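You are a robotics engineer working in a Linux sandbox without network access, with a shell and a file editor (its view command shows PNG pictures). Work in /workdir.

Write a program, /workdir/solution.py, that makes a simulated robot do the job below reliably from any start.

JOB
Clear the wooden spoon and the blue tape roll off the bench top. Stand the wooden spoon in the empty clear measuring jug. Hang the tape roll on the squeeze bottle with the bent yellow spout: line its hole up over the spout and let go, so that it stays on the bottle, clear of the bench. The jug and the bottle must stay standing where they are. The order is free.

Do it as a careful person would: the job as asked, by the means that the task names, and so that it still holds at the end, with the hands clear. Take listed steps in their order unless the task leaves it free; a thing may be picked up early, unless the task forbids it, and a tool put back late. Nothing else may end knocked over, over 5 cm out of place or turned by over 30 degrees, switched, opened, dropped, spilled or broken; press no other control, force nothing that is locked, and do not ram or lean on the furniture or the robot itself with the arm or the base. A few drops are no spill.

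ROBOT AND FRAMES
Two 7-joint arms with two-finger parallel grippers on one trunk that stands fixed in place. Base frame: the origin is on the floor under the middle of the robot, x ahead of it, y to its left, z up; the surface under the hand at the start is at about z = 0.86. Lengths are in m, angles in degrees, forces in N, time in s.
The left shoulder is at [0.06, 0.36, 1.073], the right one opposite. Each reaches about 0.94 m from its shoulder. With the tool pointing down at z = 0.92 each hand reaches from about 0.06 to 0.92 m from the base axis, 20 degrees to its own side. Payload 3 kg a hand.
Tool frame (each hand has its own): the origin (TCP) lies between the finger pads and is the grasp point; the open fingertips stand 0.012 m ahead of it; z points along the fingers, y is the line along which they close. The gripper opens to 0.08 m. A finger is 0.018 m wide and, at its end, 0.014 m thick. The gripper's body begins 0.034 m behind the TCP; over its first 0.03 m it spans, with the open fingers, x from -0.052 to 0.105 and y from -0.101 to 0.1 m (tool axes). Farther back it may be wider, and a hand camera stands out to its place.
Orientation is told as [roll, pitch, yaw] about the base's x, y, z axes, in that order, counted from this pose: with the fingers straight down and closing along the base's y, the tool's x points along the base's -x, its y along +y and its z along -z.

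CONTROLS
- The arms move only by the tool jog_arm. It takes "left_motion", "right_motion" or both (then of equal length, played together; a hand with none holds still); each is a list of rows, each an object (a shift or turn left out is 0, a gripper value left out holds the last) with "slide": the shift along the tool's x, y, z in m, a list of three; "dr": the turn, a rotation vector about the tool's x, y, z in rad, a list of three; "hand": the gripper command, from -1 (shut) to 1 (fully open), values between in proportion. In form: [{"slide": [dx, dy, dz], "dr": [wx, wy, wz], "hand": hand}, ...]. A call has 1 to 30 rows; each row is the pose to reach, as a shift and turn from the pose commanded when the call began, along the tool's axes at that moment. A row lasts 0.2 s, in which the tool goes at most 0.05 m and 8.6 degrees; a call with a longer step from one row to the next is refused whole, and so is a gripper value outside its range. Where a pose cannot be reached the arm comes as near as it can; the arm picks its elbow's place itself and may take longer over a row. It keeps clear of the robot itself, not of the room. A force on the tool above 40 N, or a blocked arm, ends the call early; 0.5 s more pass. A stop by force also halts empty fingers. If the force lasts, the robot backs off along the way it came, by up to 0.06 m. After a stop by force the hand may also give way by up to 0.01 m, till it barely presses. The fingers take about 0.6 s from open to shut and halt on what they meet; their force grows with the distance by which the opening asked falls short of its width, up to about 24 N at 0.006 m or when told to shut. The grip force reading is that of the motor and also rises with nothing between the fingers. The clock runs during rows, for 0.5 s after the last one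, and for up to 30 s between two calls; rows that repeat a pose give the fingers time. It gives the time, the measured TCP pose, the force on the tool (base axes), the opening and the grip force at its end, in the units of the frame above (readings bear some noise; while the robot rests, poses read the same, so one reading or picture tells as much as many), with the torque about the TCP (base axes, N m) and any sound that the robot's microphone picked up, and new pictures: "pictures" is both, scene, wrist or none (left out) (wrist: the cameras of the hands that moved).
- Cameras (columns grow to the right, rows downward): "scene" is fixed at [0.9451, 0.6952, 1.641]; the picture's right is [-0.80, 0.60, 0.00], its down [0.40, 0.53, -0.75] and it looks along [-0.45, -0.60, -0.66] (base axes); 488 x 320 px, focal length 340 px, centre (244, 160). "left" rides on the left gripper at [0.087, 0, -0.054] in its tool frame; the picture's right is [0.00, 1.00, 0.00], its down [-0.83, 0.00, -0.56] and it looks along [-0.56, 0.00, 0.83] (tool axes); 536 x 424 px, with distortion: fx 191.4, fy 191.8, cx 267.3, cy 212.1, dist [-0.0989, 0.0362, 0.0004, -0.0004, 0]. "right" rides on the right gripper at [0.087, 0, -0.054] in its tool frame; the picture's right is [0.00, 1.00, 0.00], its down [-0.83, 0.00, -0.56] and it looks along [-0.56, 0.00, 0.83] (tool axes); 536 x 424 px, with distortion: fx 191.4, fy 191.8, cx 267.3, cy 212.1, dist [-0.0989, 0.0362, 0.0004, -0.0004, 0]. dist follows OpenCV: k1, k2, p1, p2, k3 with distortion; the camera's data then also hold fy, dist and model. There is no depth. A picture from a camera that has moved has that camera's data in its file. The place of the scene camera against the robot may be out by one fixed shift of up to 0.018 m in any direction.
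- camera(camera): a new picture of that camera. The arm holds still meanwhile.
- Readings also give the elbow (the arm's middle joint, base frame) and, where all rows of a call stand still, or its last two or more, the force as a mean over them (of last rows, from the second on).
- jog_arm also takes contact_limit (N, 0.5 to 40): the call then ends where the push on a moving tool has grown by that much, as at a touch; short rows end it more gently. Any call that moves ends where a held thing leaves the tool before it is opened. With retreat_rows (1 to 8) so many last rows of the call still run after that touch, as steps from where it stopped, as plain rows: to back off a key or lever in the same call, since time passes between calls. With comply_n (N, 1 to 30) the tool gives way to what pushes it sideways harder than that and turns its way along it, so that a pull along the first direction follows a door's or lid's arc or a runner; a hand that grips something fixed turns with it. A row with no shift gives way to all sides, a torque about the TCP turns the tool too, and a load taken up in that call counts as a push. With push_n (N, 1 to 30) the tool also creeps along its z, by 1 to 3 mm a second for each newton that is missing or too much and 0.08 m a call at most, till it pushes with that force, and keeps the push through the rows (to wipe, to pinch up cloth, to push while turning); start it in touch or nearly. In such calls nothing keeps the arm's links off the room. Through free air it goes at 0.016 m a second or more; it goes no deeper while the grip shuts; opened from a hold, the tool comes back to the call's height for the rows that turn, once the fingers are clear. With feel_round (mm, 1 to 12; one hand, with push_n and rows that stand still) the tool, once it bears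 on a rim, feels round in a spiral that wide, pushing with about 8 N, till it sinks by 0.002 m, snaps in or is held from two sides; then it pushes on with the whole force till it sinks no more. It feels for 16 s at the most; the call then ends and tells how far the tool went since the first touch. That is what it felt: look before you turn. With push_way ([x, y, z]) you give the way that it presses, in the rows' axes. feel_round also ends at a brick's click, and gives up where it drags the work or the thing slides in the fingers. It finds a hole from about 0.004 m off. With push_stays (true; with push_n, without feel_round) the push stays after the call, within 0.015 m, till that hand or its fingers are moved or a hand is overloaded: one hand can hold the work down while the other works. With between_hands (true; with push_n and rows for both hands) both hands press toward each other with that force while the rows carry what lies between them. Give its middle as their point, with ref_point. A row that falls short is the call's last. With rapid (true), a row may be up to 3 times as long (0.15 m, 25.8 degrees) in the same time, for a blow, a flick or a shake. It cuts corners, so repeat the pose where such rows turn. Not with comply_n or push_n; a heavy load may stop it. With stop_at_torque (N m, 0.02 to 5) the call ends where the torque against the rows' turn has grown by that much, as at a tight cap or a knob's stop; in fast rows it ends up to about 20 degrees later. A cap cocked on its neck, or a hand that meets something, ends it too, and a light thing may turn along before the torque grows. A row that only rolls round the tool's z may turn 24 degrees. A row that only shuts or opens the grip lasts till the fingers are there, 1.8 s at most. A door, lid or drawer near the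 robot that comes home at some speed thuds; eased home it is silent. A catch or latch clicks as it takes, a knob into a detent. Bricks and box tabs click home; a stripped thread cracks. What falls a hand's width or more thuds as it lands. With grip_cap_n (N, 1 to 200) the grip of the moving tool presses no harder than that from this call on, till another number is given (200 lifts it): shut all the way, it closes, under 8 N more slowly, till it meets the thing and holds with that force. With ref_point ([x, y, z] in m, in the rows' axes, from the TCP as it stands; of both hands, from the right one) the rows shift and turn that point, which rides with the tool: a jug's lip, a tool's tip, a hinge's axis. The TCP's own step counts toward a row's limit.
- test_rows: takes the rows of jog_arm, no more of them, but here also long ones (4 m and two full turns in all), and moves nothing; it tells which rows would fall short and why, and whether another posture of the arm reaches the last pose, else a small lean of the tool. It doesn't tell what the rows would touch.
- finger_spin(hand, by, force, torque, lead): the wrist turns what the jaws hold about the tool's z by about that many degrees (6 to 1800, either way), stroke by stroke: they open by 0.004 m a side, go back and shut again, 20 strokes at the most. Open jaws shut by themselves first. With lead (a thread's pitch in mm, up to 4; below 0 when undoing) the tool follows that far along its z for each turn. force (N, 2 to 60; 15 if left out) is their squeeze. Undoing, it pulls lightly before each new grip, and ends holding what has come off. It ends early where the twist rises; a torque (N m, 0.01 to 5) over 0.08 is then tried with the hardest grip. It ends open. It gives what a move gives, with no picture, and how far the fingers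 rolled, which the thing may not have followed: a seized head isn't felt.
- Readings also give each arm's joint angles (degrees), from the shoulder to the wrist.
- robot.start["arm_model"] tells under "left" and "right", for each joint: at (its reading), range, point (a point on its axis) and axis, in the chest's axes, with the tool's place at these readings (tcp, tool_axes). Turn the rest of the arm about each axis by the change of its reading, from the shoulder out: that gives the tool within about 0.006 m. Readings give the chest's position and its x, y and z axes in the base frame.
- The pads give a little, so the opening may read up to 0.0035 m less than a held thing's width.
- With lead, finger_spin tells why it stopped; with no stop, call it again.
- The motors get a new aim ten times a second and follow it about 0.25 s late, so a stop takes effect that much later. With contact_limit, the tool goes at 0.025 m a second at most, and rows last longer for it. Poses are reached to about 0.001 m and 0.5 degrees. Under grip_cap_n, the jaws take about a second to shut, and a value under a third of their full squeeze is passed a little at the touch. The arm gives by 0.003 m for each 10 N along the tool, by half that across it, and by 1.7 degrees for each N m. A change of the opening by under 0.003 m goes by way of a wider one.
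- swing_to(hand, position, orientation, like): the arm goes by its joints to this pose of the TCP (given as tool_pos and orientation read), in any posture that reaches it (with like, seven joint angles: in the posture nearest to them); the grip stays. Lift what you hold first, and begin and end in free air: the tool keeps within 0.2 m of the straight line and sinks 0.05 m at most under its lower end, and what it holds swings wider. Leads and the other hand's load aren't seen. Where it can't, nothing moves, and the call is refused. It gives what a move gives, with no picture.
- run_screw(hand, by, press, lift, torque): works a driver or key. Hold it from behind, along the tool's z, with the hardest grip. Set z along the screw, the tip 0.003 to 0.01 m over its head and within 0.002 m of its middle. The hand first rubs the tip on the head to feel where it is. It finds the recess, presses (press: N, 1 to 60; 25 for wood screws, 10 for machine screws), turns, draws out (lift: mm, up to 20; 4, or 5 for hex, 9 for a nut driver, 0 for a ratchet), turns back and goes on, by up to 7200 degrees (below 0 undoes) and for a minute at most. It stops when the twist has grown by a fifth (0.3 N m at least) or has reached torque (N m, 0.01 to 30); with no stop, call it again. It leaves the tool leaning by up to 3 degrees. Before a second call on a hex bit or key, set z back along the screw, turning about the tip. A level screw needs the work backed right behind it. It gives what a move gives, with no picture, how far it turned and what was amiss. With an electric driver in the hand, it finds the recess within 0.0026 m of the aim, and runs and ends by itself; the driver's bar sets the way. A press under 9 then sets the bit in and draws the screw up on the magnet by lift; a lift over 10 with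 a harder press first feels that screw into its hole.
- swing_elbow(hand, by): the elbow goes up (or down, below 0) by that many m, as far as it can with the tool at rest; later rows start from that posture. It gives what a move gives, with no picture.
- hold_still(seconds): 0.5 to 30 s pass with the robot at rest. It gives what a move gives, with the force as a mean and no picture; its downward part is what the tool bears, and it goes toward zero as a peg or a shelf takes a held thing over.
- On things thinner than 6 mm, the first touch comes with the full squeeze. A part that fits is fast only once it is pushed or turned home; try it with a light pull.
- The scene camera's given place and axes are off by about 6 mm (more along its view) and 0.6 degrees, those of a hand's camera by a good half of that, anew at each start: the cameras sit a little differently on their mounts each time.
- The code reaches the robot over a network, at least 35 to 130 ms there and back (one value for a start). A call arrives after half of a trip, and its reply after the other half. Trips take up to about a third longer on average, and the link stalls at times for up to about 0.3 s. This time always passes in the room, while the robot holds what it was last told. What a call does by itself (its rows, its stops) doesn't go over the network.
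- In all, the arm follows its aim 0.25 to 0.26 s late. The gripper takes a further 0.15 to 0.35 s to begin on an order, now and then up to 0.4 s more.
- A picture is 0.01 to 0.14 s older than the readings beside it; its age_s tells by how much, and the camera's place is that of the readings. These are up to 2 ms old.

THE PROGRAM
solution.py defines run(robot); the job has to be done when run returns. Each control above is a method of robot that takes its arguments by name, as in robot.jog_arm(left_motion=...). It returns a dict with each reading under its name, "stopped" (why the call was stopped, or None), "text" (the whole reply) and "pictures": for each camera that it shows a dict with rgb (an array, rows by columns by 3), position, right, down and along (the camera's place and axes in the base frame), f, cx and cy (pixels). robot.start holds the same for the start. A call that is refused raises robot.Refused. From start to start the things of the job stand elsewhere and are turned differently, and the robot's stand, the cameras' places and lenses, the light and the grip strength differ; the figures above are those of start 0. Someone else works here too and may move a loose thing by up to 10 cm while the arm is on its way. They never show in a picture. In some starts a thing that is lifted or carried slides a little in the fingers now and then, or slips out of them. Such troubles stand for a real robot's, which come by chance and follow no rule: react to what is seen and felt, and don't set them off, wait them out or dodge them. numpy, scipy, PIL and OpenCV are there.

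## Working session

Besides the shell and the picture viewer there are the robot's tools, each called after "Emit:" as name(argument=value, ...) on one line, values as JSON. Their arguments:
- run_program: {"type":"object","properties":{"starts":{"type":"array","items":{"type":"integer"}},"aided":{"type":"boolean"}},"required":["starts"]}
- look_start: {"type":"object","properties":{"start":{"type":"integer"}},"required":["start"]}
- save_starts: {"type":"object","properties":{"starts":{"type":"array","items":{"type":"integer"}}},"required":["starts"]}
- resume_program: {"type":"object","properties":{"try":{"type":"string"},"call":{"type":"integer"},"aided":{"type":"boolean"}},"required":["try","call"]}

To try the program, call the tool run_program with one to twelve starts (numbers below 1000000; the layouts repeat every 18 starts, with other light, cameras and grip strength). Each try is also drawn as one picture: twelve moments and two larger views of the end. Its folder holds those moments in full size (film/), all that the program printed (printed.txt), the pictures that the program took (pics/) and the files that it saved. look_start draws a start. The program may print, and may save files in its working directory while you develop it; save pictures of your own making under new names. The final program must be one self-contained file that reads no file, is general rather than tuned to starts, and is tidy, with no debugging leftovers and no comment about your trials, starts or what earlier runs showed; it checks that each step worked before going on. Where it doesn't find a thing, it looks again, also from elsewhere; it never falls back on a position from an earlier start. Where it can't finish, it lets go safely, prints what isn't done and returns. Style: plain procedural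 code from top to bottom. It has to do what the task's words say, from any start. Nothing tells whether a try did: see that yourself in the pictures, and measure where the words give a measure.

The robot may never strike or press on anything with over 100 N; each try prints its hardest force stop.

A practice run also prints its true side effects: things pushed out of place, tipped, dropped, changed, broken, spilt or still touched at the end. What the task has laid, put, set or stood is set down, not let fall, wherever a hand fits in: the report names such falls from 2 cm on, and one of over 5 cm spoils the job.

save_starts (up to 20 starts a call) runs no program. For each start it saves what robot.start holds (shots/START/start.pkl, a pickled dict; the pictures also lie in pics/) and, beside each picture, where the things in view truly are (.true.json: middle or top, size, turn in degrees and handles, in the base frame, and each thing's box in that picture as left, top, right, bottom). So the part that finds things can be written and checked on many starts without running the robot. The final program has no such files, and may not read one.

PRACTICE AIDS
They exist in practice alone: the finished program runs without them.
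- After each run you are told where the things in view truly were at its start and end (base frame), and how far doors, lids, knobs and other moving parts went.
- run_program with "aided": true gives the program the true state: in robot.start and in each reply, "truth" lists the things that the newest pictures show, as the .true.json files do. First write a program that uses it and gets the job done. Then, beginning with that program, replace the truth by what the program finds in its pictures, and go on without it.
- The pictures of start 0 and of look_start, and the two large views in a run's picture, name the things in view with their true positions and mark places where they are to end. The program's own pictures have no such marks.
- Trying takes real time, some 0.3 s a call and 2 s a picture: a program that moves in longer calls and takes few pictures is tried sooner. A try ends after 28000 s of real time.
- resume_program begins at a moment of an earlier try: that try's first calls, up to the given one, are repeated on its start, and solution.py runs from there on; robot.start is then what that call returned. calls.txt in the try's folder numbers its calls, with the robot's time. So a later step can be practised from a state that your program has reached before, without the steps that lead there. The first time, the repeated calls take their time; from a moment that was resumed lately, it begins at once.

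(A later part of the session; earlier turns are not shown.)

```bash
cd /workdir && cat src/e_job.py
```

```text
# ---------------------------------------------------------------- planning the two moves

def grips(name):
    """Ways to hold a lying thing, as (cost, pose of the thing in the tool frame).

    The hand leans back about its closing axis, which keeps it more upright when the thing is
    tilted forward; its camera is behind (0) or in front (180).
    """
    if name == 'spoon':
        ways = [(near + level + camera / 75, [-back, 0, 0.008 + 0.00011 * abs(lean)], lean, camera)
                for near, back in ((0, 0.055), (1, 0.025), (1, 0.085), (3, 0.12), (3, -0.005), (3, -0.04))
                for level, lean in ((0, 8), (1, -6), (2, 20)) for camera in (0, 180)]
    else:
        ways = [(cost, [0, side * TAPE_WALL, 0.008], lean, camera) for side in (-1, 1) for cost, lean, camera in
                ((0, 20, 0), (0.5, 8, 0), (0, 20, 180), (0.5, 8, 180), (0.5, 32, 180), (2, 41, 180))]
    return [(cost, inverse((np.array(place), turn('y', -lean) @ turn('z', camera) @ TOOL_DOWN)))
            for cost, place, lean, camera in ways]


def drawn_back(tool, distance):
    return shifted(tool, -distance * tool[1][:, 2])


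def picking_paths(name, pose, grip):
    """Tool poses high over, just over and at a lying thing; the roll can be taken anywhere round."""
    yaws = range(0, 360, 15) if name == 'tape' else [0]
    tools = [compose(compose(pose, (np.zeros(3), turn('z', yaw))), inverse(grip)) for yaw in yaws]
    return [[shifted(tool, up * UP) for up in (0.09, 0.03, 0)] for tool in tools]


def placing_paths(job, name, grip):
    """Costs and tool poses of the ways to bring a thing home; the last pose is the hand's way off."""
    if name == 'spoon':
        tips = [[-0.02, 0, z] for z in (0.145, 0.085, 0.03, 0.002)]
        ways = [(1.0 * (np.cos(np.radians(toward)) > 0.8),
                 [compose(job['things']['jug'], spoon_in_jug(toward, 30, tip)) for tip in tips])
                for toward in range(0, 360, 15)]
    else:
        ways = [(cost + abs(spin) / 40, [compose(job['things']['bottle'], tape_on_bottle(*row, spin)) for row in rows])
                for cost, rows in THREADINGS for spin in (0, -20, 20, -40, 40)]
    paths = [[compose(pose, inverse(grip)) for pose in poses] for _, poses in ways]
    return [cost for cost, _ in ways], [path + [drawn_back(path[-1], 0.06)] for path in paths]


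def plan_placing(job, name, hand, grip, tried=()):
    costs, paths = placing_paths(job, name, grip)
    costs = [cost + tried.count(number) ** 2 / 2 for number, cost in enumerate(costs)]
    return best_path(job, hand, paths, costs, finger_balls(OPEN_TO_LEAVE[name]), name, HOMES[name])


def plan_picking(job, name):
    """The least cost of picking and placing, with its hand, style, grip, path number and first posture.

    Where no grip serves for both, the thing is first moved to a place with more room.
    """
    picks = []
    for hand, (style, (cost, grip)) in itertools.product(HANDS, enumerate(grips(name))):
        paths = picking_paths(name, job['things'][name], grip)
        more, number, posture = best_path(job, hand, paths, np.zeros(len(paths)), np.zeros((0, 4)), name)
        failures = job['failed'].count((name, hand, style))
        picks.append((cost + more + 1.5 * failures ** 2, hand, style, grip, number, posture))
    least, plan = np.inf, None
    for cost, hand, style, grip, number, posture in sorted(picks, key=lambda pick: pick[0]):
        if cost < least:
            cost += min(plan_placing(job, name, hand, grip)[0], REGRIP_COST)
        if cost < least:
            least, plan = cost, (hand, style, grip, number, posture)
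    return least, plan


def room_around(job, name, pose):
    """How far each part of a thing would be from anything else, if it lay at a pose."""
    others = np.vstack([thing_balls(other, at) for other, at in job['things'].items() if other != name])
    points = thing_balls(name, pose)[:, :3]
    return np.minimum((cdist(points[:, :2], others[:, :2]) - others[:, 3]).min(1), clutter_room(job, points)[1])


def roomy_places(job, name, lay, yaws):
    """Costs and poses of places for a thing that lay at a pose, the best first."""
    # Between the places where the things stand there is sure to be bench.
    corners = np.array([pose[0][:2] for pose in (lay, *job['things'].values())])
    xs, ys = (np.linspace(low, high, int((high - low) / 0.02) + 2) for low, high in zip(corners.min(0), corners.max(0)))
    places = []
    for x, y, yaw in itertools.product(xs, ys, yaws):
        pose = np.array([x, y, lay[0][2]]), turn('z', yaw) @ lay[1]
        room = room_around(job, name, pose)
        if room.min() > 0.02:
            cost = 60 * np.mean(np.maximum(1 - room / 0.13, 0) ** 2) + 5 * apart(lay, pose)[0] + abs(yaw) / 100
            places.append((cost, pose))
    return sorted(places, key=lambda place: place[0])


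def plan_sliding(job):
    """The least cost of sliding the spoon clear and then taking it, with its hand, path and first posture."""
    lay = job['things']['spoon']
    least_room = min(room_around(job, 'spoon', lay).min(), 0.015) - 0.002
    shifts, costs, paths = [], [], []
    for _, pose in roomy_places(job, 'spoon', lay, [0]):
        shift = pose[0] - lay[0]
        if len(shifts) < 6 and all(np.linalg.norm(shift - other) > 0.05 for other in shifts):
            on_the_way = (shifted(lay, part * shift) for part in np.arange(1, 12) / 12)
            if all(room_around(job, 'spoon', passed).min() > least_room for passed in on_the_way):
                shifts.append(shift)
    for shift in shifts:
        cost = plan_picking({**job, 'things': {**job['things'], 'spoon': shifted(lay, shift)}}, 'spoon')[0]
        for x, yaw in itertools.product((0.105, 0.04, -0.03, -0.1), range(0, 360, 30)):
            tool = compose(lay, ([x, 0, 0.014], turn('z', yaw) @ TOOL_DOWN))
            paths.append([shifted(tool, step) for step in (0.09 * UP, 0.025 * UP, 0, shift / 3, shift / 1.5, shift)])
            costs.append(cost + 5 * np.linalg.norm(shift) + (x < 0.1))
    least, plan = np.inf, None
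    for hand in HANDS if paths else ():
        cost, number, posture = best_path(job, hand, paths, costs, np.zeros((0, 4)), 'spoon')
        if cost < least:
            least, plan = cost, (hand, [compose(inverse(lay), tool) for tool in paths[number]], posture)
    return least + SLIDING_COST * (1 + job['failed'].count('sliding')), plan


# ---------------------------------------------------------------- the steps of the job

def is_home(job, name):
    return name in job['things'] and job['things'][name][0][2] > BENCH + 0.05


def locate(job, views, name, area):
    """Pose and score of a thing within an area; once lifted, it may also be at its goal."""
    things = job['things']
    fits = [{'spoon': find_spoon, 'tape': find_tape, 'bottle': find_bottle, 'jug': find_jug}[name](views, area)]
    if name == 'spoon' and name in job['lifted'] and 'jug' in things:
        fits.append(find_standing_spoon(views, things['jug']))
    if name == 'bottle' and 'tape' in job['lifted']:
        fits.append(refit(views, name, things[name]))
    if name == 'tape' and name in job['lifted'] and 'bottle' in things:
        fits.append(find_hanging_tape(views, things['bottle']))
    return max(fits, key=lambda fit: fit[1])


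def look_out(job, hand, x, sides):
    """Views of the bench from places on the hand's own side; it ends parked."""
    spin, shots = turn('y', 15) @ TOOL_DOWN, []
    for y in sides:
        travel_near(job, hand, ([x, HANDS[hand] * y, LOOKOUT_HEIGHT] - spin @ CAMERA, spin))
        shots.append(take_view(job, hand))
    park(job, hand)
    if hand not in job['camera_error']:
        job['camera_error'][hand] = camera_error([job['first_views'][hand], *shots])
    return [in_base_frame(corrected(job, view)) for view in shots]


def survey(job):
    """Look over the whole bench, and from further places if a thing is not seen."""
    for hand in HANDS:
        park(job, hand)
        set_opening(job, hand, 0.08)
    things, unseen, views = job['things'], ['jug', 'bottle', 'spoon', 'tape'], []
    for x, sides in LOOKOUTS:
        latest = [view for hand in HANDS for view in look_out(job, hand, x, sides)]
        views += latest
        for name in list(unseen):
            pose, score = locate(job, latest, name, WORK_AREA)
            if score > SURE[name]:
                things[name] = pose
                unseen.remove(name)
            elif name in HOMES:
                things.pop(name, None)
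        if not unseen:
            break
    views += [in_base_frame(corrected(job, view)) for view in job['first_views'].values()]
    job['clutter'] = map_clutter(views, things)
    job['surveyed'] = True


def strayed(name, known, pose):
    """How far a thing lies from its known place; a spoon moved along its handle matters less."""
    return np.linalg.norm(placed(inverse(known), pose[0]) * [0.3 if name == 'spoon' else 1, 1, 1])


def moved(job, name):
    """The setback of a thing that has left its place; an empty hand then surveys the bench anew."""
    job['surveyed'] = bool(job['held'])
    return Setback(f'the {name} has been moved')


def look_again(job, hand, name):
    """Find a thing anew from close by; where it has been moved, the plan no longer holds."""
    known = job['things'][name]
    views = [look(job, hand)]
    pose, score = refit(views, name, known)
    if score < CLEAR[name]:
        found, better = locate(job, views, name, around(known, 0.2))
        if better > 1.3 * score:
            pose, score = found, better
    if score < SURE[name]:
        job['surveyed'] = False
        raise Setback(f'the {name} is not where it was')
    job['things'][name] = pose
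    if strayed(name, known, pose) > 0.02 or apart(known, pose)[1] > 12:
        raise moved(job, name)


def check_place(job, hand, name):
    """Make sure that a thing is still in its place, if enough of it shows past the hand."""
    known = job['things'][name]
    view = look(job, hand)
    if sample(view['valid'], project(view, thing_balls(name, known)[:, :3])).mean() > LEAST_SHOWN[name]:
        pose, score = refit([view], name, known)
        if score < 0.7 * SURE[name] or strayed(name, known, pose) > 0.007:
            raise moved(job, name)


def close_on(job, hand, name, tool):
    """Go down round a lying thing and shut the fingers, with their tips just off the bench."""
    follow(job, hand, [tool], 0.003, contact_limit=4)
    if job['now']['stopped'] or tool_pose(job, hand)[0][2] < tool[0][2] - 0.0007:
        follow(job, hand, [shifted(tool_pose(job, hand), 0.001 * UP)], 0.003)
    set_opening(job, hand, 0)
    if job['now']['stopped'] or not LEAST_WIDTH[name] < opening(job, hand) < 2.6 * LEAST_WIDTH[name]:
        set_opening(job, hand, OPEN_TO_PICK[name])
        raise Setback(f'the fingers did not close on the {name}')


def hover_over(job, hand, name, posture, width):
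    take_turn(job, hand)
    set_opening(job, hand, width)
    travel(job, hand, posture)
    settle_elbow(job, hand, posture)
    look_again(job, hand, name)


def close_in(job, hand, name, path):
    """Feel the way down to just over a lying thing, and see that it is still there."""
    if not is_passable(job, hand, path, name):
        raise Setback(f'there is no room to get at the {name} in this way')
    follow(job, hand, [path[1]], 0.005, contact_limit=6)
    check_place(job, hand, name)


def slide_spoon(job, hand, way, posture):
    """Set the shut fingertips on the spoon and draw it along the bench under light pressure."""
    job['trying'] = 'sliding'
    hover_over(job, hand, 'spoon', posture, 0.002)
    path = [compose(job['things']['spoon'], tool) for tool in way]
    close_in(job, hand, 'spoon', path)
    follow(job, hand, [path[2]], 0.003, slack=0.012, contact_limit=2)
    job['surveyed'] = False
    end = shifted(tool_pose(job, hand), path[-1][0] - path[2][0])
    follow(job, hand, [end], 0.005, slack=0.015, push_n=3, contact_limit=12)
    follow(job, hand, [shifted(end, 0.09 * UP)], 0.015)


def pick_up(job, name, hand, style, grip, number, posture):
    job['trying'] = name, hand, style
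    hover_over(job, hand, name, posture, OPEN_TO_PICK[name])
    path = picking_paths(name, job['things'][name], grip)[number]
    close_in(job, hand, name, path)
    close_on(job, hand, name, path[2])
    grip = shifted(grip, compose(inverse(tool_pose(job, hand)), path[2])[0] * [1, 0, 1])
    job['held'] = {'name': name, 'hand': hand, 'pose': grip, 'lay': job['things'].pop(name),
                   'path': path, 'posture': posture, 'way_out': [], 'tried': []}
    job['lifted'].add(name)
    follow(job, hand, [path[0]], 0.015)


def plan_laying(job):
    """Tool poses and first posture for laying the held thing down, begun higher if it hangs lower."""
    held = job['held']
    lowest = thing_balls(held['name'], compose(held['path'][-1], held['pose']))[:, 2].min()
    rises = np.outer([max(BENCH - lowest, 0), 0, 0.002], UP)
    way = [compose(inverse(held['lay']), shifted(tool, rise)) for tool, rise in zip(held['path'], rises)]
    costs, poses = zip((REGRIP_COST, held['lay']), *roomy_places(job, held['name'], held['lay'], (0, -40, 40))[:80])
    paths = [[compose(pose, tool) for tool in way] for pose in poses]
    _, number, posture = best_path(job, held['hand'], paths, costs, np.zeros((0, 4)))
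    return (paths[0], held['posture']) if number is None else (paths[number], posture)


def put_aside(job):
    """Lay the held thing back on the bench, to take it anew or to give up safely."""
    name, hand = job['held']['name'], job['held']['hand']
    path, posture = plan_laying(job)
    travel(job, hand, posture)
    settle_elbow(job, hand, posture)
    follow(job, hand, path[1:], 0.004, slack=0.02, contact_limit=8)
    job.update(held=None, surveyed=False)
    set_opening(job, hand, OPEN_TO_PICK[name])
    follow(job, hand, path[:1], 0.015)


def way_home(job):
    """Path number and first posture for the held thing, as it now lies in the fingers."""
    held = job['held']
    cost, number, posture = plan_placing(job, held['name'], held['hand'], held['pose'], held['tried'])
    if not np.isfinite(cost):
        job['surveyed'] = False
        raise Setback(f"the {held['name']} cannot be brought home in this grip")
    return number, posture


def bring_home(job):
    """Take the held thing home in stages, checking the grip and the goal before each."""
    held = job['held']
    name, hand = held['name'], held['hand']
    look(job, hand)
    travel(job, hand, viewing_posture(job, hand, way_home(job)[1], HOMES[name]))
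    look_again(job, hand, HOMES[name])
    number, posture = way_home(job)
    planned = held['pose']
    held['tried'].append(number)
    travel(job, hand, posture)
    settle_elbow(job, hand, posture)
    for first, last, slack in STAGES[name]:
        check_place(job, hand, HOMES[name])
        path = placing_paths(job, name, held['pose'])[1][number]
        held['way_out'] = path[:first][::-1]
        far, angle = apart(planned, held['pose'])
        if far > 0.015 or angle > 10 or not is_passable(job, hand, path[first:], name, HOMES[name]):
            raise Setback(f'the {name} has shifted in the fingers')
        follow(job, hand, path[first:last], 0.005, slack=slack, contact_limit=5)
    job['things'][name] = compose(tool_pose(job, hand), held['pose'])
    job.update(held=None, trying=None, surveyed=False)
    set_opening(job, hand, OPEN_TO_LEAVE[name])
    follow(job, hand, path[-1:], 0.01)


def take_turn(job, hand):
    """Only one arm works at a time."""
    if job['hand'] != hand:
        park(job, job['hand'])
    job['hand'] = hand


def back_out(job):
    """After a setback, leave the tight place by the way that the hand came."""
    hand, held = job['hand'], job['held']
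    try:
        if held:
            follow(job, hand, held['way_out'] or [tool_pose(job, hand)], 0.008)
            held['way_out'] = []
        elif tool_pose(job, hand)[0][2] < BENCH + 0.25:
            follow(job, hand, [shifted(tool_pose(job, hand), 0.06 * UP)], 0.005, slack=0.03, contact_limit=6)
    except (Setback, job['robot'].Refused) as setback:
        print('While backing out:', setback)


def attempt(job, name):
    """Do what is left to do for one thing; true once the pictures show it at home."""
    if job['held'] and not job['surveyed']:
        put_aside(job)
    if not job['surveyed']:
        survey(job)
    if is_home(job, name):
        return True
    if not job['held']:
        for needed in (name, HOMES[name]):
            if needed not in job['things']:
                raise Impasse(f'the {needed} is nowhere to be seen')
        cost, plan = plan_picking(job, name)
        if name == 'spoon' and cost > 2 * SLIDING_COST:
            less, sliding = plan_sliding(job)
            if less < cost:
                slide_spoon(job, *sliding)
                return False
        if plan is None:
            raise Impasse(f'no hand can get at the {name}')
        pick_up(job, name, *plan)
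    bring_home(job)
    return False


def wind_up(job):
    """Leave nothing in the fingers, see how things stand and take both hands clear."""
    for _ in range(3):
        try:
            if job['held']:
                put_aside(job)
            if not job['surveyed']:
                survey(job)
            for hand in HANDS:
                park(job, hand)
            return
        except (Setback, job['robot'].Refused) as setback:
            print('Setback:', setback)
            back_out(job)


def move_thing(job, name):
    """Bring one thing home, trying again after setbacks."""
    for _ in range(ATTEMPTS):
        try:
            if attempt(job, name):
                break
        except (Setback, job['robot'].Refused) as setback:
            print('Setback:', setback)
            job['failed'].append(job['trying'])
            back_out(job)
        except Impasse as impasse:
            print('Impasse:', impasse)
            break
    wind_up(job)


def run(robot):
    job = {'robot': robot, 'now': robot.start, 'arms': {hand: arm_model(robot.start, hand) for hand in HANDS},
           'camera_error': {}, 'things': {}, 'clutter': np.ones((2, 1, 1, 1)), 'surveyed': False, 'lifted': set(),
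           'hand': 'left', 'held': None, 'trying': None, 'failed': []}
    job['first_views'] = {hand: wrist_view(job, hand, robot.start) for hand in HANDS}
    # The second round is for a thing that the other one was in the way of, or that has come off again.
    for name in 2 * list(HOMES):
        move_thing(job, name)
        if job['held']:
            print(f"The {job['held']['name']} could not be laid down.")
            break
    for name, home in HOMES.items():
        if job['surveyed'] and is_home(job, name):
            print(f'Done: the {name} is at the {home}.')
        else:
            print(f'Not done: the {name} is not seen at the {home}.')
```

```bash
cd /workdir && cat src/c_arm.py src/d_move.py
```

```text
# ---------------------------------------------------------------- the arm's model

def arm_model(start, hand):
    """Joint points and axes of one arm in the base frame, at the joint angles 'at'."""
    model = start['arm_model'][hand]
    chest = np.array(start['chest position']), np.array(start['chest axes']).T
    axes = np.array(model['axis']) @ chest[1].T
    tool = Rotation.from_matrix(chest[1] @ np.array(model['tool_axes']).T).as_matrix()
    return {'hand': hand, 'at': np.array(model['at']), 'range': np.array(model['range']).T,
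            'points': placed(chest, model['point']), 'axes': axes / np.linalg.norm(axes, axis=1, keepdims=True),
            'tool': (placed(chest, model['tcp']), tool)}


def arm_frames(arm, joints):
    """Joint points, joint axes and tool poses for rows of joint angles."""
    angles = np.radians(joints - arm['at'])
    shift, spin = np.zeros((len(joints), 3)), np.tile(np.eye(3), (len(joints), 1, 1))
    points, axes = [], []
    for point, axis, angle in zip(arm['points'], arm['axes'], angles.T):
        points.append(shift + spin @ point)
        axes.append(spin @ axis)
        spin = spin @ turn_by(np.outer(angle, axis))
        shift = points[-1] - spin @ point
    return np.stack(points, 1), np.stack(axes, 1), (shift + spin @ arm['tool'][0], spin @ arm['tool'][1])


def solve_arm(arm, seeds, targets, rounds):
    """Joint angles near the seeds that bring the tool to the targets, and by how much they miss."""
    low, high = arm['range'] + [[JOINT_MARGIN], [-JOINT_MARGIN]]
    low[3] = STRAIGHTEST_ELBOW
    joints = np.array(seeds, float)
    for left in range(rounds, -1, -1):
        points, axes, tool = arm_frames(arm, joints)
        error = np.hstack([targets[0] - tool[0], 0.2 * rotation_vector(targets[1] @ tool[1].transpose(0, 2, 1))])
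        miss = np.linalg.norm(error, axis=1)
        if not left or miss.max() < 1e-4:
            return joints, miss
        effect = np.concatenate([np.cross(axes, tool[0][:, None] - points), 0.2 * axes], 2)
        wish = (effect @ error[..., None])[..., 0]
        effect[((joints <= low) & (wish < 0)) | ((joints >= high) & (wish > 0))] = 0
        damping = (1e-4 + 0.02 * miss)[:, None, None] * np.eye(6)
        step = (effect @ np.linalg.solve(effect.transpose(0, 2, 1) @ effect + damping, error[..., None]))[..., 0]
        step = np.degrees(step) / np.maximum(1, np.abs(step).max(1, keepdims=True) / 0.4)
        joints = np.clip(joints + step, low, high)


def first_guesses(arm, places):
    """Three elbow-up postures facing each place, with the wrist rolled differently."""
    toward = places - arm['points'][0]
    joints = np.tile(ELBOW_UP, (3, len(places), 1))
    joints[..., 0] = heading(toward.T) * arm['axes'][0, 2]
    joints[..., 6] = arm['range'][:, 6].mean() + np.array([[-110], [0], [110]])
    return joints.reshape(-1, 7)


# ---------------------------------------------------------------- keeping clear

def balls(points, radius):
    points = np.reshape(points, (-1, 3))
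    return np.column_stack([points, np.broadcast_to(radius, len(points))])


def box_balls(low, high, radius):
    sides = [np.linspace(a + radius, b - radius, 1 + int(np.ceil((b - a - 2 * radius) / (1.9 * radius) - 1e-6)))
             for a, b in zip(low, high)]
    return balls(list(itertools.product(*sides)), radius)


def hand_balls():
    """The gripper's body, its camera and the wrist, as balls in the tool frame."""
    return np.vstack([box_balls((-0.022, -0.103, -0.075), (0.022, 0.103, -0.034), 0.0125),
                      box_balls((-0.028, -0.103, -0.125), (0.028, 0.103, -0.069), 0.028),
                      box_balls((-0.054, -0.021, -0.091), (-0.024, 0.021, -0.044), 0.015),
                      box_balls((0.03, -0.021, -0.091), (0.109, 0.021, -0.047), 0.015),
                      balls([[0, y, -0.13] for y in (-0.065, 0.065)], 0.028),
                      balls([[0, 0, z] for z in (-0.145, -0.2, -0.24)], 0.055)])


def thing_balls(name, pose):
    if name == 'spoon':
        bowl = [[x, y, 0.002] for x in (0.087, 0.107, 0.127) for y in (-0.013, 0.013)] + [[0.14, 0, 0.002]]
        shape = [balls(np.outer(np.linspace(-0.144, 0.066, 15), [1, 0, 0]), 0.006), balls(bowl, 0.009)]
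    elif name == 'tape':
        shape = [balls(circle(0.049, 0, 20), 0.011)]
    elif name == 'jug':
        handle = [[-0.086, 0, z] for z in (0.035, 0.055, 0.075, 0.096)] + [[-0.068, 0, 0.096]]
        shape = [balls(circle(0.05, RIM_HEIGHT - 0.007, 24), 0.008), balls([0, 0, 0.055], 0.05),
                 balls(handle, 0.011), balls([0.063, 0, 0.1], 0.011)]
    else:
        spout = np.array([np.interp(np.arange(0, 7.1, 0.5), range(len(SPOUT)), column) for column in SPOUT.T]).T
        shape = [balls([[0, 0, z] for z in (0.03, 0.055, 0.08, 0.106)], 0.037), balls([0, 0, 0.145], 0.0215),
                 balls(circle(0.0155, 0.159, 10), 0.007), balls(np.insert(spout[:, :2], 1, 0, axis=1), spout[:, 2])]
    shape = np.vstack(shape)
    return balls(placed(pose, shape[:, :3]), shape[:, 3])


def finger_balls(width):
    return np.array([[0, side * (width / 2 + y), z, radius]
                     for side in (-1, 1) for y, z, radius in ((0.007, 0.003, 0.009), (0.015, -0.021, 0.013))])


def load_balls(job, hand):
    """The fingers and what they hold, as balls in the tool frame."""
    fingers, held = finger_balls(opening(job, hand)), job['held']
    return np.vstack([fingers, thing_balls(held['name'], held['pose'])]) if held else fingers


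def arm_balls(arm, joints, carried):
    """Centres (a row for each posture) and radii of the balls that cover forearm, hand and load."""
    points, axes, tool = arm_frames(arm, joints)
    forearm = np.sign((arm['points'][3] - arm['points'][4]) @ arm['axes'][4]) * axes[:, 4]
    on_forearm = points[:, None, 4] + FOREARM[:, :1] * forearm[:, None] - FOREARM[:, 1:2] * axes[:, None, 5]
    on_tool = np.vstack([hand_balls(), carried])
    centres = tool[0][:, None] + on_tool[:, :3] @ tool[1].transpose(0, 2, 1)
    return np.concatenate([on_forearm, centres], 1), np.append(FOREARM[:, 2], on_tool[:, 3])


def signed_distance(solid):
    return CLUTTER_CELL * (ndimage.distance_transform_edt(~solid) - ndimage.distance_transform_edt(solid))


def map_clutter(views, things):
    """Two grids of distances over the bench, from whatever is on it besides the things of the job.

    The first is from the places that look black from every side, and so are solid. The second is
    from the whole space above any covered part of the bench, which may or may not be; a hole in
    the bench, which shows the colour of wood or floor in the shade, counts but has no height.
    """
    sides = [np.arange(*ends, CLUTTER_CELL) for ends in (WORK_AREA[:2], WORK_AREA[2:], (BENCH, BENCH + 0.3))]
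    points = np.stack(np.meshgrid(*sides, indexing='ij'), -1)
    seen, hole, solid, covered = 0, 0, True, True
    for view in views:
        pixels = project(view, points)
        shown = sample(view['valid'], pixels) > 0.9
        seen = seen + shown
        solid = solid & ~(shown & (sample(view['black'], pixels) < 0.5))
        hole = hole + (shown[..., :1] & (sample(view['hole'], pixels[:, :, :1]) > 0.5))
        covered = covered & ~(shown[..., :1] & (sample(view['plain'], pixels[:, :, :1]) > 0.5))
    for name, pose in things.items():
        for x, y, _, radius in np.vstack([balls(pose[0], 0.053), thing_balls(name, pose)]):
            seen *= np.linalg.norm(points[:, :, :1, :2] - [x, y], axis=-1) > radius + 0.015
    heights = sides[2] - BENCH
    covered = ndimage.binary_opening(covered & (seen[..., :1] > 0), np.ones((3, 3, 1)))
    covered = ndimage.binary_closing(covered, np.ones((5, 5, 1)))
    hole = ndimage.binary_dilation(ndimage.binary_opening(hole > 1, np.ones((3, 3, 1))), np.ones((5, 5, 1)))
    tops = np.where(ndimage.binary_opening(covered & ~hole, np.ones((3, 3, 1))), CLUTTER_HEIGHT, CLUTTER_CELL / 2)
    solid &= seen > 2
    solid &= ndimage.binary_propagation(solid & (heights < 0.03), mask=ndimage.binary_dilation(solid, iterations=2))
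    solid[0, 0, 0] = True
    return signed_distance(solid), signed_distance(solid | (covered & (heights < tops)))


def clutter_room(job, points):
    cells = np.moveaxis(points - [WORK_AREA[0], WORK_AREA[2], BENCH], -1, 0) / CLUTTER_CELL
    return np.array([ndimage.map_coordinates(grid, cells, order=1, mode='nearest') for grid in job['clutter']])


def gaps(centres, radii, solids):
    """For rows of balls, how far each ball is from the nearest of some others."""
    return np.array([(cdist(row, solids[:, :3]) - solids[:, 3]).min(1) for row in centres]) - radii


def crowding(job, hand, joints, carried, taken=None, goal=None):
    """For each posture, a cost for coming near anything but the thing taken, and the least gap."""
    other = 'left' if hand == 'right' else 'right'
    centres, radii = arm_balls(job['arms'][other], joint_angles(job, other)[None], np.zeros((0, 4)))
    solids = [balls(centres[0], radii + 0.03)[radii > 0.025]]
    solids += [thing_balls(name, pose) for name, pose in job['things'].items() if name not in (taken, goal)]
    centres, radii = arm_balls(job['arms'][hand], joints, carried)
    gap = gaps(centres, radii, np.vstack(solids))
    # Hand and wrist keep a wider berth, except from the goal, which is watched from close by.
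    body_gap = gap[:, :len(radii) - len(carried)] - 0.005
    if goal:
        gap = np.minimum(gap, gaps(centres, radii, thing_balls(goal, job['things'][goal])))
    black, doubtful = clutter_room(job, centres) - radii
    doubtful = np.maximum(doubtful, 0)
    above = centres[..., 2] - BENCH - radii
    # Wrist and forearm, the large balls, feel no touch and so count twice near doubtful places.
    rooms = [(gap, 0.04, 3), (body_gap, 0.017, 15), (above, 0.015, 3), (black, 0.025, 6), (doubtful, 0.025, 6),
             (doubtful[:, radii > 0.03], 0.035, 4)]
    cost = 0.0
    for room, margin, weight in rooms:
        lack = np.maximum(1 - room / margin, 0)
        cost = cost + weight * (lack.max(1) ** 2 + 5 * (lack ** 2).mean(1))
    return cost, np.minimum(gap.min(1), body_gap.min(1))


def best_path(job, hand, paths, costs, carried, taken=None, goal=None):
    """Of equally long lists of tool poses: the cheapest one's cost, its number and its first posture."""
    arm = job['arms'][hand]
    joints = first_guesses(arm, np.array([path[0][0] for path in paths]))
    numbers = np.tile(np.arange(len(paths)), 3)
    postures = np.zeros((len(numbers), 0, 7))
    for step in range(len(paths[0])):
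        joints, miss = solve_arm(arm, joints, stacked([paths[n][step] for n in numbers]), 12 if step else 40)
        postures = np.concatenate([postures, joints[:, None]], 1)[miss < 0.001]
        joints, numbers = joints[miss < 0.001], numbers[miss < 0.001]
        if not len(numbers):
            return np.inf, None, None
    cost, gap = crowding(job, hand, postures.reshape(-1, 7), carried, taken, goal)
    cost = np.where(gap > 0, cost, np.inf).reshape(len(numbers), -1).max(1) + np.asarray(costs)[numbers]
    slack = np.minimum(postures - arm['range'][0], arm['range'][1] - postures)
    slack[..., 3] = np.minimum(slack[..., 3], postures[..., 3] - STRAIGHTEST_ELBOW + 10)
    slack[..., 5] = np.minimum(slack[..., 5], MOST_FOLDED_WRIST - postures[..., 5])
    cost += 3 * (np.maximum(1 - slack / 30, 0) ** 2).max(1).sum(1)
    cost += (np.abs(postures[..., [2, 4]]).max(1) ** 2).sum(1) / 100 ** 2
    cost += np.abs(postures[:, 0] - joint_angles(job, hand)).max(1) / 400
    best = np.argmin(cost)
    return cost[best], numbers[best], postures[best, 0]


def is_passable(job, hand, path, taken, goal=None):
    """Whether the arm can go along the tool poses from its present posture and meet no other thing."""
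    joints = joint_angles(job, hand)[None]
    for pose in path:
        joints, miss = solve_arm(job['arms'][hand], joints, stacked([pose]), 20)
        if miss[0] > 0.002 or crowding(job, hand, joints, np.zeros((0, 4)), taken, goal)[1][0] < -0.003:
            return False
    return True


def carrying_cost(job, hand, joints):
    """For each posture, a cost for holding the load high, out over the bench's edge or over clutter."""
    held = job['held']
    if not held:
        return np.zeros(len(joints))
    places, spins = arm_frames(job['arms'][hand], joints)[2]
    x, y, z = (places + spins @ held['pose'][0]).T
    nearest = min(pose[0][0] for pose in (held['lay'], *job['things'].values()))
    room = clutter_room(job, np.column_stack([x, y, np.full(len(z), BENCH)]))[1]
    return z - BENCH + 10 * np.maximum(nearest + 0.02 - x, 0) + 10 * np.maximum(0.05 - room, 0)


def best_crossing(job, hand, goal):
    """Postures that lead from the present one to the goal, and how crowded each of them is."""
    arm = job['arms'][hand]
    ends = []
    for joints in (joint_angles(job, hand), goal):
        place, spin = (part[0] for part in arm_frames(arm, joints[None])[2])
        inward = (arm['points'][0] - place) * [1, 1, 0]
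        lifts = [(place + up * UP + back * inward, spin) for up in (0.07, 0.15, 0.25) for back in (0, 0.12)]
        raised = solve_arm(arm, np.tile(joints, (len(lifts), 1)), stacked(lifts), 15)[0]
        ends.append([np.linspace(joints, via, 5) for via in [joints, *raised]])
    routes = np.array([np.vstack([out, np.linspace(out[-1], into[-1], 16)[1:-1], into[::-1]])
                       for out in ends[0] for into in ends[1]])
    cost, gap = crowding(job, hand, routes.reshape(-1, 7), load_balls(job, hand))
    cost = (cost + 100 * (gap < 0.002)).reshape(len(routes), -1)
    toll = 0.05 + cost + carrying_cost(job, hand, routes.reshape(-1, 7)).reshape(len(routes), -1)
    steps = np.abs(np.diff(routes, axis=1)).max(2)
    best = np.argmin((steps * (toll[:, 1:] + toll[:, :-1])).sum(1))
    return routes[best], cost[best]


def viewing_posture(job, hand, posture, name):
    """A posture near the given one from which the camera sees a thing past the fingers' load."""
    arm, view = job['arms'][hand], job['held']['view']
    place, spin = (part[0] for part in arm_frames(arm, posture[None])[2])
    shifts = np.vstack([circle(reach, 0.02, 12) for reach in (0.07, 0.11, 0.15)])
    changes = list(itertools.product(shifts, np.outer([0, 0.4, 0.8], np.cross(spin[:, 2], -UP))))
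    poses = [(place + shift, turn_by(righting) @ spin) for shift, righting in changes]
    joints = solve_arm(arm, np.tile(posture, (len(poses), 1)), stacked(poses), 20)[0]
    points = thing_balls(name, job['things'][name])[:, :3]
    room = np.minimum(ndimage.distance_transform_edt(np.pad(view['valid'][20:-20, 20:-20], 20)) / 30, 1)
    shown = [sample(room, project(view, placed(inverse(tool), points))).mean()
             for tool in zip(*arm_frames(arm, joints)[2])]
    cost = crowding(job, hand, joints, load_balls(job, hand))[0] + 3 * carrying_cost(job, hand, joints)
    return joints[np.argmax(shown - 0.1 * cost - np.linalg.norm(changes, axis=2) @ [0.5, 0.15])]


# ---------------------------------------------------------------- moving and looking

class Setback(Exception):
    """A step did not work; the hand backs out and the job goes on from what is then seen."""


class Impasse(Exception):
    """As things stand there is no way to go on with a thing."""


def tool_pose(job, hand):
    return np.array(job['now'][hand + '_tool_pos']), turn('xyz', job['now'][hand + '_orientation']) @ TOOL_DOWN


def joint_angles(job, hand):
    return np.array(job['now'][hand + '_joint angles'])


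def opening(job, hand):
    return job['now'][hand + '_gripper_width']


def jog(job, hand, rows, **options):
    job['now'] = job['robot'].jog_arm(**{hand + '_motion': rows}, **options)


def set_opening(job, hand, width):
    jog(job, hand, [{'hand': width / 0.04 - 1}] * 2)


def as_rows(start, poses):
    steps = [compose(inverse(start), pose) for pose in poses]
    return [{'slide': place.tolist(), 'dr': rotation_vector(spin).tolist()} for place, spin in steps]


def follow(job, hand, poses, pace, slack=0.005, **options):
    """Move the tool through the poses, by at most pace metres a row, easing in and out."""
    poses = [tool_pose(job, hand), *poses]
    lengths = [max(far, angle / 170, 1e-6) / pace for far, angle in map(apart, poses, poses[1:])]
    marks = np.append(0, np.cumsum(lengths))
    places, spins = stacked(poses)
    spins = Slerp(marks, Rotation.from_matrix(spins))
    cuts = np.linspace(0, marks[-1], int(marks[-1] / 24) + 2)
    for begin, end in zip(cuts, cuts[1:]):
        count = int(end - begin) + 3
        speeds = np.minimum(np.minimum(np.arange(1, count + 1), np.arange(count, 0, -1)), 3)
        at = np.minimum(begin + (end - begin) * np.cumsum(speeds) / speeds.sum(), end)
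        way = zip(np.array([np.interp(at, marks, column) for column in places.T]).T, spins(at).as_matrix())
        rows = as_rows(tool_pose(job, hand), way)
        jog(job, hand, rows + rows[-1:], **options)
        check_hold(job)
        if job['now']['stopped']:
            break
    far, angle = apart(tool_pose(job, hand), poses[-1])
    if far > slack + 0.02 * apart(poses[0], poses[-1])[0] or angle > 3:
        raise Setback(f'the {hand} hand ended {far:.3f} m and {angle:.0f} degrees short of its aim')


def check_hold(job):
    held = job['held']
    if held and opening(job, held['hand']) < LEAST_WIDTH[held['name']]:
        job['held'], job['surveyed'] = None, False
        raise Setback(f"the {held['name']} is not in the fingers")


def travel(job, hand, goal):
    """Take the arm to a posture by the clearest way, and feel along where even that is tight."""
    route, cost = best_crossing(job, hand, goal)
    poses = list(zip(*arm_frames(job['arms'][hand], route)[2]))
    for tight, steps in itertools.groupby(range(1, len(route)), lambda step: cost[step] > TIGHT):
        if tight:
            follow(job, hand, [poses[step] for step in steps], 0.005, contact_limit=6)
        else:
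            follow(job, hand, [poses[step] for step in steps], 0.03 if job['held'] else 0.042)


def settle_elbow(job, hand, posture):
    """The arm places its elbow itself; put it where the plan has found room for it."""
    if np.abs(joint_angles(job, hand) - posture).max() > 12:
        job['now'] = job['robot'].swing_to(hand=hand, position=job['now'][hand + '_tool_pos'],
                                           orientation=job['now'][hand + '_orientation'], like=posture.tolist())
        check_hold(job)


def travel_near(job, hand, pose):
    """Take the tool to a pose in free air, or as near to it as the arm reaches."""
    arm = job['arms'][hand]
    if apart(tool_pose(job, hand), pose)[0] > 0.02:
        travel(job, hand, solve_arm(arm, first_guesses(arm, pose[0][None])[1:2], stacked([pose]), 40)[0][0])


def park(job, hand):
    travel_near(job, hand, (PARKED * [1, HANDS[hand], 1], TOOL_DOWN))


def wrist_view(job, hand, reply):
    """The wrist picture of a reply as a view, with its camera placed in the tool frame."""
    tool = tool_pose(job, hand)
    view = moved_view(make_view(reply['pictures'][hand]), inverse(tool))
    return {**view, 'hand': hand, 'tool': tool, 'opening': opening(job, hand)}


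def take_view(job, hand):
    return wrist_view(job, hand, job['robot'].camera(camera=hand))


def corrected(job, view):
    """The view from where its camera truly sits, without the gripper."""
    view = {**view, 'position': view['position'] + job['camera_error'][view['hand']], 'valid': view['valid'].copy()}
    blank(view, gripper_shapes(view['opening']))
    return view


def in_base_frame(view):
    return moved_view(view, view['tool'])


def look(job, hand):
    """A new wrist view in the base frame; a held thing is measured in the fingers and blanked."""
    view = corrected(job, take_view(job, hand))
    held = job['held']
    if held:
        pose, score = fit_held(view, held['name'], held['pose'])
        if score > SURE[held['name']]:
            held['pose'] = pose
        elif score < SURE[held['name']] / 2:
            job['surveyed'] = False
            raise Setback(f"the {held['name']} does not show in the fingers")
        blank(view, held_shapes(held['name'], held['pose']))
        held['view'] = view
    return in_base_frame(view)
```

```bash
cd /workdir && cat dev/drop3.py && cat dev/drop.py | head -150 && cat dev/t7.py dev/t49.py dev/t50.py
```

```text
import sys; sys.path.insert(0,'dev')
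from drop2 import *
import itertools
SP=np.array([np.interp(np.arange(0,7.01,.05),range(8),c) for c in SPOUT.T]).T; PTS=np.vstack([np.c_[SP[:,0],0*SP[:,0],SP[:,1]],ring(.0212,.164,48),ring(.0212,.143,48),ring(.01,.166,24)]); RAD=np.r_[SP[:,2],np.zeros(120)]
def boxd(P,lo,hi): q=np.maximum(np.array(lo)-P,P-np.array(hi)); return np.linalg.norm(np.maximum(q,0),axis=1)+np.minimum(q.max(1),0)
def clear(x=25,z=172,tilt=24,y=0,roll=0,spin=0,lean=20,**k):
    c=np.array([x,y,z])/1000; M=turn('x',roll)@turn('y',tilt); L=(PTS-c)@M
    a=(boxd(np.c_[np.hypot(L[:,0],L[:,1]),L[:,2]],(.038,-.0095),(.0597,.0095))-RAD)
    Mg=M@turn('z',spin); T=Mg@turn('y',-lean)@np.diag([-1,1,-1.]); L=(PTS-c-Mg@[0,.0485,.008])@T
    b=(boxd(L,(-.021,-.1,-.1),(.021,.1,-.034))-RAD).min()
    return 1000*a[:60].min(),1000*a[60:141].min(),1000*a[141:].min(),1000*b
if __name__=='__main__':
    pool=mp.Pool(2)
    for a in sys.argv[2:]:
        k=eval('dict(%s)'%a); print('%-40s'%a,'stem %.1f tip %.1f cap %.1f body %.1f'%clear(**k),rate({'noise':1.5,**k},int(sys.argv[1]),pool),flush=True)
"""Own model of the release: ring of wedges, bottle of convex pieces, two pads."""
import numpy as np, mujoco
from scipy.spatial.transform import Rotation as R
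turn=lambda a,d:R.from_euler(a,d,degrees=True).as_matrix()
SPOUT=np.array([[0,.166,.003],[0,.193,.003],[.004,.203,.003],[.014,.2075,.003],[.029,.206,.003],[.040,.200,.003],[.050,.189,.0026],[.065,.171,.0013]])
def quat(M): x=R.from_matrix(M).as_quat(); return '%f %f %f %f'%(x[3],*x[:3])
V=lambda P:' '.join('%.5f'%x for x in np.ravel(P))
def ring(r,z,n=24): a=np.arange(n)*2*np.pi/n; return np.c_[r*np.cos(a),r*np.sin(a),np.full(n,z)]
def build(c,M,side,lean,spin,mu,mass,bmass,cap,N=16,solref=.01,depth=.008,force=22):
    A=''
    for k in range(N):
        P=[[r*np.cos(a),r*np.sin(a),z] for r in(.0385,.0597) for a in(2*np.pi*(k-.5)/N,2*np.pi*(k+.5)/N) for z in(-.0095,.0095)]
        A+=f'<mesh name="w{k}" vertex="{V(P)}"/>'
    body=np.vstack([ring(r,z) for r,z in[(.034,0),(.0365,.005),(.0365,.103),(.0345,.116),(.029,.129),(.021,.142)]])
    A+=f'<mesh name="b" vertex="{V(body)}"/><mesh name="c" vertex="{V(np.vstack([ring(r,z) for r,z in cap]))}"/>'
    S=''.join(f'<geom type="capsule" fromto="{a[0]} 0 {a[1]} {b[0]} 0 {b[1]}" size="{b[2]}" mass=".0005"/>' for a,b in zip(SPOUT,SPOUT[1:]))
    Mg=M@turn('z',spin); T=Mg@turn('y',-lean)@np.diag([-1,1,-1.]); p=c+Mg@[0,side*.0485,depth]
    F=''.join(f'''<body><joint name="f{s}" type="slide" axis="0 {s} 0" damping="60" armature=".05"/>
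      <geom class="f" type="box" size=".009 .007 .0085" pos="0 {s*.007} .0035" mass=".03"/><geom class="f" type="box" size=".009 .008 .015" pos="0 {s*.018} -.022" mass=".01"/></body>''' for s in(1,-1))
    G=''.join(f'<geom type="mesh" mesh="w{k}" mass="{mass/N}"/>' for k in range(N))
    return mujoco.MjModel.from_xml_string(f'''<mujoco><option timestep=".002" cone="elliptic" impratio="10" integrator="implicitfast"><flag multiccd="enable"/></option>
    <default><geom friction="{mu} .005 .0001" solref="{solref} 1"/><default class="f"><geom friction="1.2 .005 .0001" priority="1" condim="4" solref=".006 1" contype="2" conaffinity="1"/></default></default><asset>{A}</asset><worldbody><geom type="plane" size="1 1 1" friction=".6"/>
    <body name="ring" pos="{V(c)}" quat="{quat(Mg)}"><freejoint/>{G}</body>
    <body name="bottle"><freejoint/><geom type="mesh" mesh="b" mass="{bmass}"/><geom type="mesh" mesh="c" mass=".008"/>{S}</body>
    <body name="hand" pos="{V(p)}" quat="{quat(T)}">{F}</body></worldbody>
    <equality><joint joint1="f1" joint2="f-1" solref=".005 1"/></equality><actuator><position joint="f1" kp="14000" forcerange="{-2*force} {2*force}"/></actuator></mujoco>''')
CAP=[(.0212,.143),(.0212,.163),(.006,.166)]
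def release(x=25,z=172,tilt=24,y=0,roll=0,side=1,lean=20,spin=0,mu=.5,mass=.08,bmass=.1,cap=CAP,opening=.032,speed=.13,trace=False,**k):
    m=build(np.array([x,y,z])/1000,turn('x',roll)@turn('y',tilt),side,lean,spin,mu,mass,bmass,cap,**k); d=mujoco.MjData(m)
    d.qpos[14:16]=.0112; d.ctrl[0]=.007; mujoco.mj_step(m,d,60); out=[]; back=-1
    for i in range(600):
        d.ctrl[0]=min(.007+speed/2*i*.002,opening/2); mujoco.mj_step(m,d)
        n=d.xmat[1].reshape(3,3)[:,2]; s=np.r_[1000*(d.qpos[:3]-d.qpos[7:10]),np.degrees(np.arctan2(n[:2],n[2])),np.degrees(np.arccos(min(d.xmat[2][8],1)))]
        out.append(s)
    return np.array(out) if trace else np.r_[s[:5],np.max(np.array(out)[:,5])]
if __name__=='__main__':
    import time; np.set_printoptions(precision=0,suppress=True,linewidth=150); t=time.time()
    print(release(trace=True)[30:260:12]); print(time.time()-t)
    print('007',release(1,183,8),'008',release(19,170,24,y=6),'009',release(31,166,24,y=-3))
from lib import *
def one(i):
    job=layout_job(i)
    for n in('spoon','tape'):
        t0=time.time()
        try:
            hand,style,grip,num,q=plan_picking(job,n)[1]
        except (Impasse,KeyError) as e: print(i,e,flush=True); continue
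        t=time.time()-t0
        paths=picking_paths(n,job['things'][n],grip); c1=best_path(job,hand,paths,np.zeros(len(paths)),np.zeros((0,4)),n)[0]
        c2,k,q2=plan_placing(job,n,hand,grip)
        print(i,n,hand,style,'pick %.1f'%c1,num,q.round(),'place %.1f'%c2,k,q2.round(),'%.1fs'%t,flush=True)
import multiprocessing as mp
mp.Pool(2).map(one,range(18),1)
from lib import *
import re
B={i:true_poses(list(truth0(i).values())).get('bottle') for i in range(18)}
for r in sorted(sum([glob.glob(f'runs/{k}_*') for k in sys.argv[1:]],[])):
    S=pickle.load(open(r+'/shots.pkl','rb'))['shots']; st=int(r.split('start')[1]); b=B[st%18]
    H=[d for d in S if d['held'] and d['held']['name']=='tape']
    if not H or b is None: continue
    d=H[-1]; h=d['held']['hand']; L=[l for l in open(r+'/all.txt') if int(l.split()[0])>d['n']]
    m=re.findall(r'\[([^\]]*)\]',L[0]); T=np.array(eval(m[0])),turn('xyz',eval(m[1]))@TOOL_DOWN
    p=compose(inverse(b),compose(T,d['held']['pose'])); n=p[1][:,2]*np.sign(p[1][2,2]); g=placed(inverse(b),T[0]); e=compose(inverse(b),d['things']['bottle'])
    print(r[5:],'c',(1000*p[0]).round(1),'tilt %.1f roll %.1f'%tuple(np.degrees(np.arctan2(n[:2],n[2]))),'tcp',(1000*g).round(),'toolz',(b[1].T@T[1][:,2]).round(2),'berr',(1000*e[0][:2]).round(1))
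from lib import *
B={i:true_poses(list(truth0(i).values())).get('bottle') for i in range(18)}
def one(r):
    S=pickle.load(open(r+'/shots.pkl','rb'))['shots']; st=int(r.split('start')[1]); b=B[st%18]
    H=[d for d in S if d['held'] and d['held']['name']=='tape']
    if not H or b is None: return
    d=H[-1]; g=placed(inverse(b),tpose(d,d['held']['hand'])[0]); s=np.sign(g[1])
    V=[tview(x,list(x['pictures'])[0],x['cam'][list(x['pictures'])[0]]) for x in S[-4:]]
    p,sc=find_hanging_tape(V,b); p=compose(inverse(b),p); n=p[1][:,2]*np.sign(p[1][2,2]); a=np.degrees(np.arctan2(n[:2],n[2]))
    return [st,s,1000*g[0],1000*p[0][0],1000*p[0][1]*s,1000*p[0][2],a[0],a[1]*s,sc,d[d['held']['hand']+'_grasp_force']]
import multiprocessing as mp
A=np.array([x for x in mp.Pool(2).map(one,sorted(sum([glob.glob(f'runs/{k}_*') for k in sys.argv[1:]],[]))) if x]); A=A[A[:,8]>.5]
print(len(A),'x y z tilt roll mean',A[:,3:8].mean(0).round(1),'sd',A[:,3:8].std(0).round(1)); print('roll*side',np.sort(A[:,7]).round().astype(int)); print('y*side',np.sort(A[:,4]).round().astype(int))
print(A[np.argsort(-abs(A[:,7]))[:6]].round(1))
```

```bash
cd /workdir && cat dev/drop2.py && time OMP_NUM_THREADS=1 python3 dev/drop3.py 300 "tilt=20,x=26,z=171,spin=0" "tilt=20,x=26,z=171,spin=-10" "tilt=20,x=26,z=171,spin=-25,lean=8" "tilt=20,x=26,z=171,spin=-25,lean=32" "tilt=20,x=26,z=171,spin=-25,lean=41" "tilt=20,x=26,z=171,spin=-45" "tilt=20,x=26,z=171,spin=-60" "tilt=20,x=26,z=171,spin=20"
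```

```text
import sys; sys.path.insert(0,'dev')
from drop import *
import multiprocessing as mp
CAPS=[CAP,[(.0212,.143),(.0212,.164)],[(.0212,.143),(.0212,.160),(.018,.164),(.005,.166)],[(.0212,.143),(.0212,.158),(.012,.165),(.004,.168)]]
def trial(a):
    k,seed=a; r=np.random.default_rng(seed); k=dict(k); s=k.pop('noise',1.5)
    for n,d,sd in(('x',25,1.3),('y',0,1.4),('z',172,.7),('tilt',24,.5),('roll',0,.7)): k[n]=k.get(n,d)+s*sd*r.normal()
    P=dict(mu=r.uniform(.35,1),mass=r.uniform(.07,.1),bmass=np.exp(r.uniform(np.log(.04),np.log(.3))),cap=CAPS[r.integers(2)],N=r.choice([12,16,24]),solref=r.choice([.005,.01,.015]),
           speed=np.exp(r.uniform(np.log(.025),np.log(.13))),lean=r.choice([8,20,20,32]),force=r.uniform(15,24))
    P.update(k); o=release(**P); return o,P
def rate(k,n=240,pool=None,show=False):
    O=pool.map(trial,[(k,s) for s in range(n)],10); A=np.array([o for o,_ in O]); bad=(A[:,2]<135)|(A[:,5]>12)
    if show:
        for (o,P),b in zip(O,bad):
            if b: print(o.round(),{a:(CAPS.index(v) if a=='cap' else round(float(v),3)) for a,v in P.items()})
    return 'off cap %.1f%% down %.1f%% tipped %.1f%%  roll mean %.0f sd %.0f 99%% %.0f'%(100*np.mean(A[:,2]<135),100*np.mean(A[:,2]<50),100*np.mean(A[:,5]>12),A[~bad,4].mean(),A[~bad,4].std(),np.percentile(abs(A[~bad,4]),99))
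if __name__=='__main__':
    pool=mp.Pool(2); show='-v' in sys.argv
    for k in [a for a in sys.argv[1:] if a!='-v']: print(k,rate(eval('dict(%s)'%k),pool=pool,show=show),flush=True)
tilt=20,x=26,z=171,spin=0                stem 3.5 tip 2.8 cap 8.8 body 2.0 off cap 0.0% down 0.0% tipped 0.0%  roll mean 8 sd 13 99% 43
tilt=20,x=26,z=171,spin=-10              stem 3.5 tip 2.8 cap 8.8 body 2.1 off cap 0.3% down 0.0% tipped 0.0%  roll mean 4 sd 10 99% 34
tilt=20,x=26,z=171,spin=-25,lean=8       stem 3.5 tip 2.8 cap 8.8 body 4.2 off cap 0.0% down 0.0% tipped 0.0%  roll mean -2 sd 9 99% 21
tilt=20,x=26,z=171,spin=-25,lean=32      stem 3.5 tip 2.8 cap 8.8 body 0.8 off cap 0.0% down 0.0% tipped 0.0%  roll mean -2 sd 9 99% 27
tilt=20,x=26,z=171,spin=-25,lean=41      stem 3.5 tip 2.8 cap 8.8 body 0.1 off cap 0.0% down 0.0% tipped 0.0%  roll mean -0 sd 10 99% 29
tilt=20,x=26,z=171,spin=-45              stem 3.5 tip 2.8 cap 8.8 body 4.4 off cap 0.0% down 0.0% tipped 0.0%  roll mean -5 sd 7 99% 25
tilt=20,x=26,z=171,spin=-60              stem 3.5 tip 2.8 cap 8.8 body 5.1 off cap 0.0% down 0.0% tipped 0.0%  roll mean -8 sd 10 99% 40
tilt=20,x=26,z=171,spin=20               stem 3.5 tip 2.8 cap 8.8 body 2.5 off cap 5.0% down 1.3% tipped 0.0%  roll mean 16 sd 14 99% 44
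real	0m50.962s
user	1m37.068s
sys	0m0.771s
```

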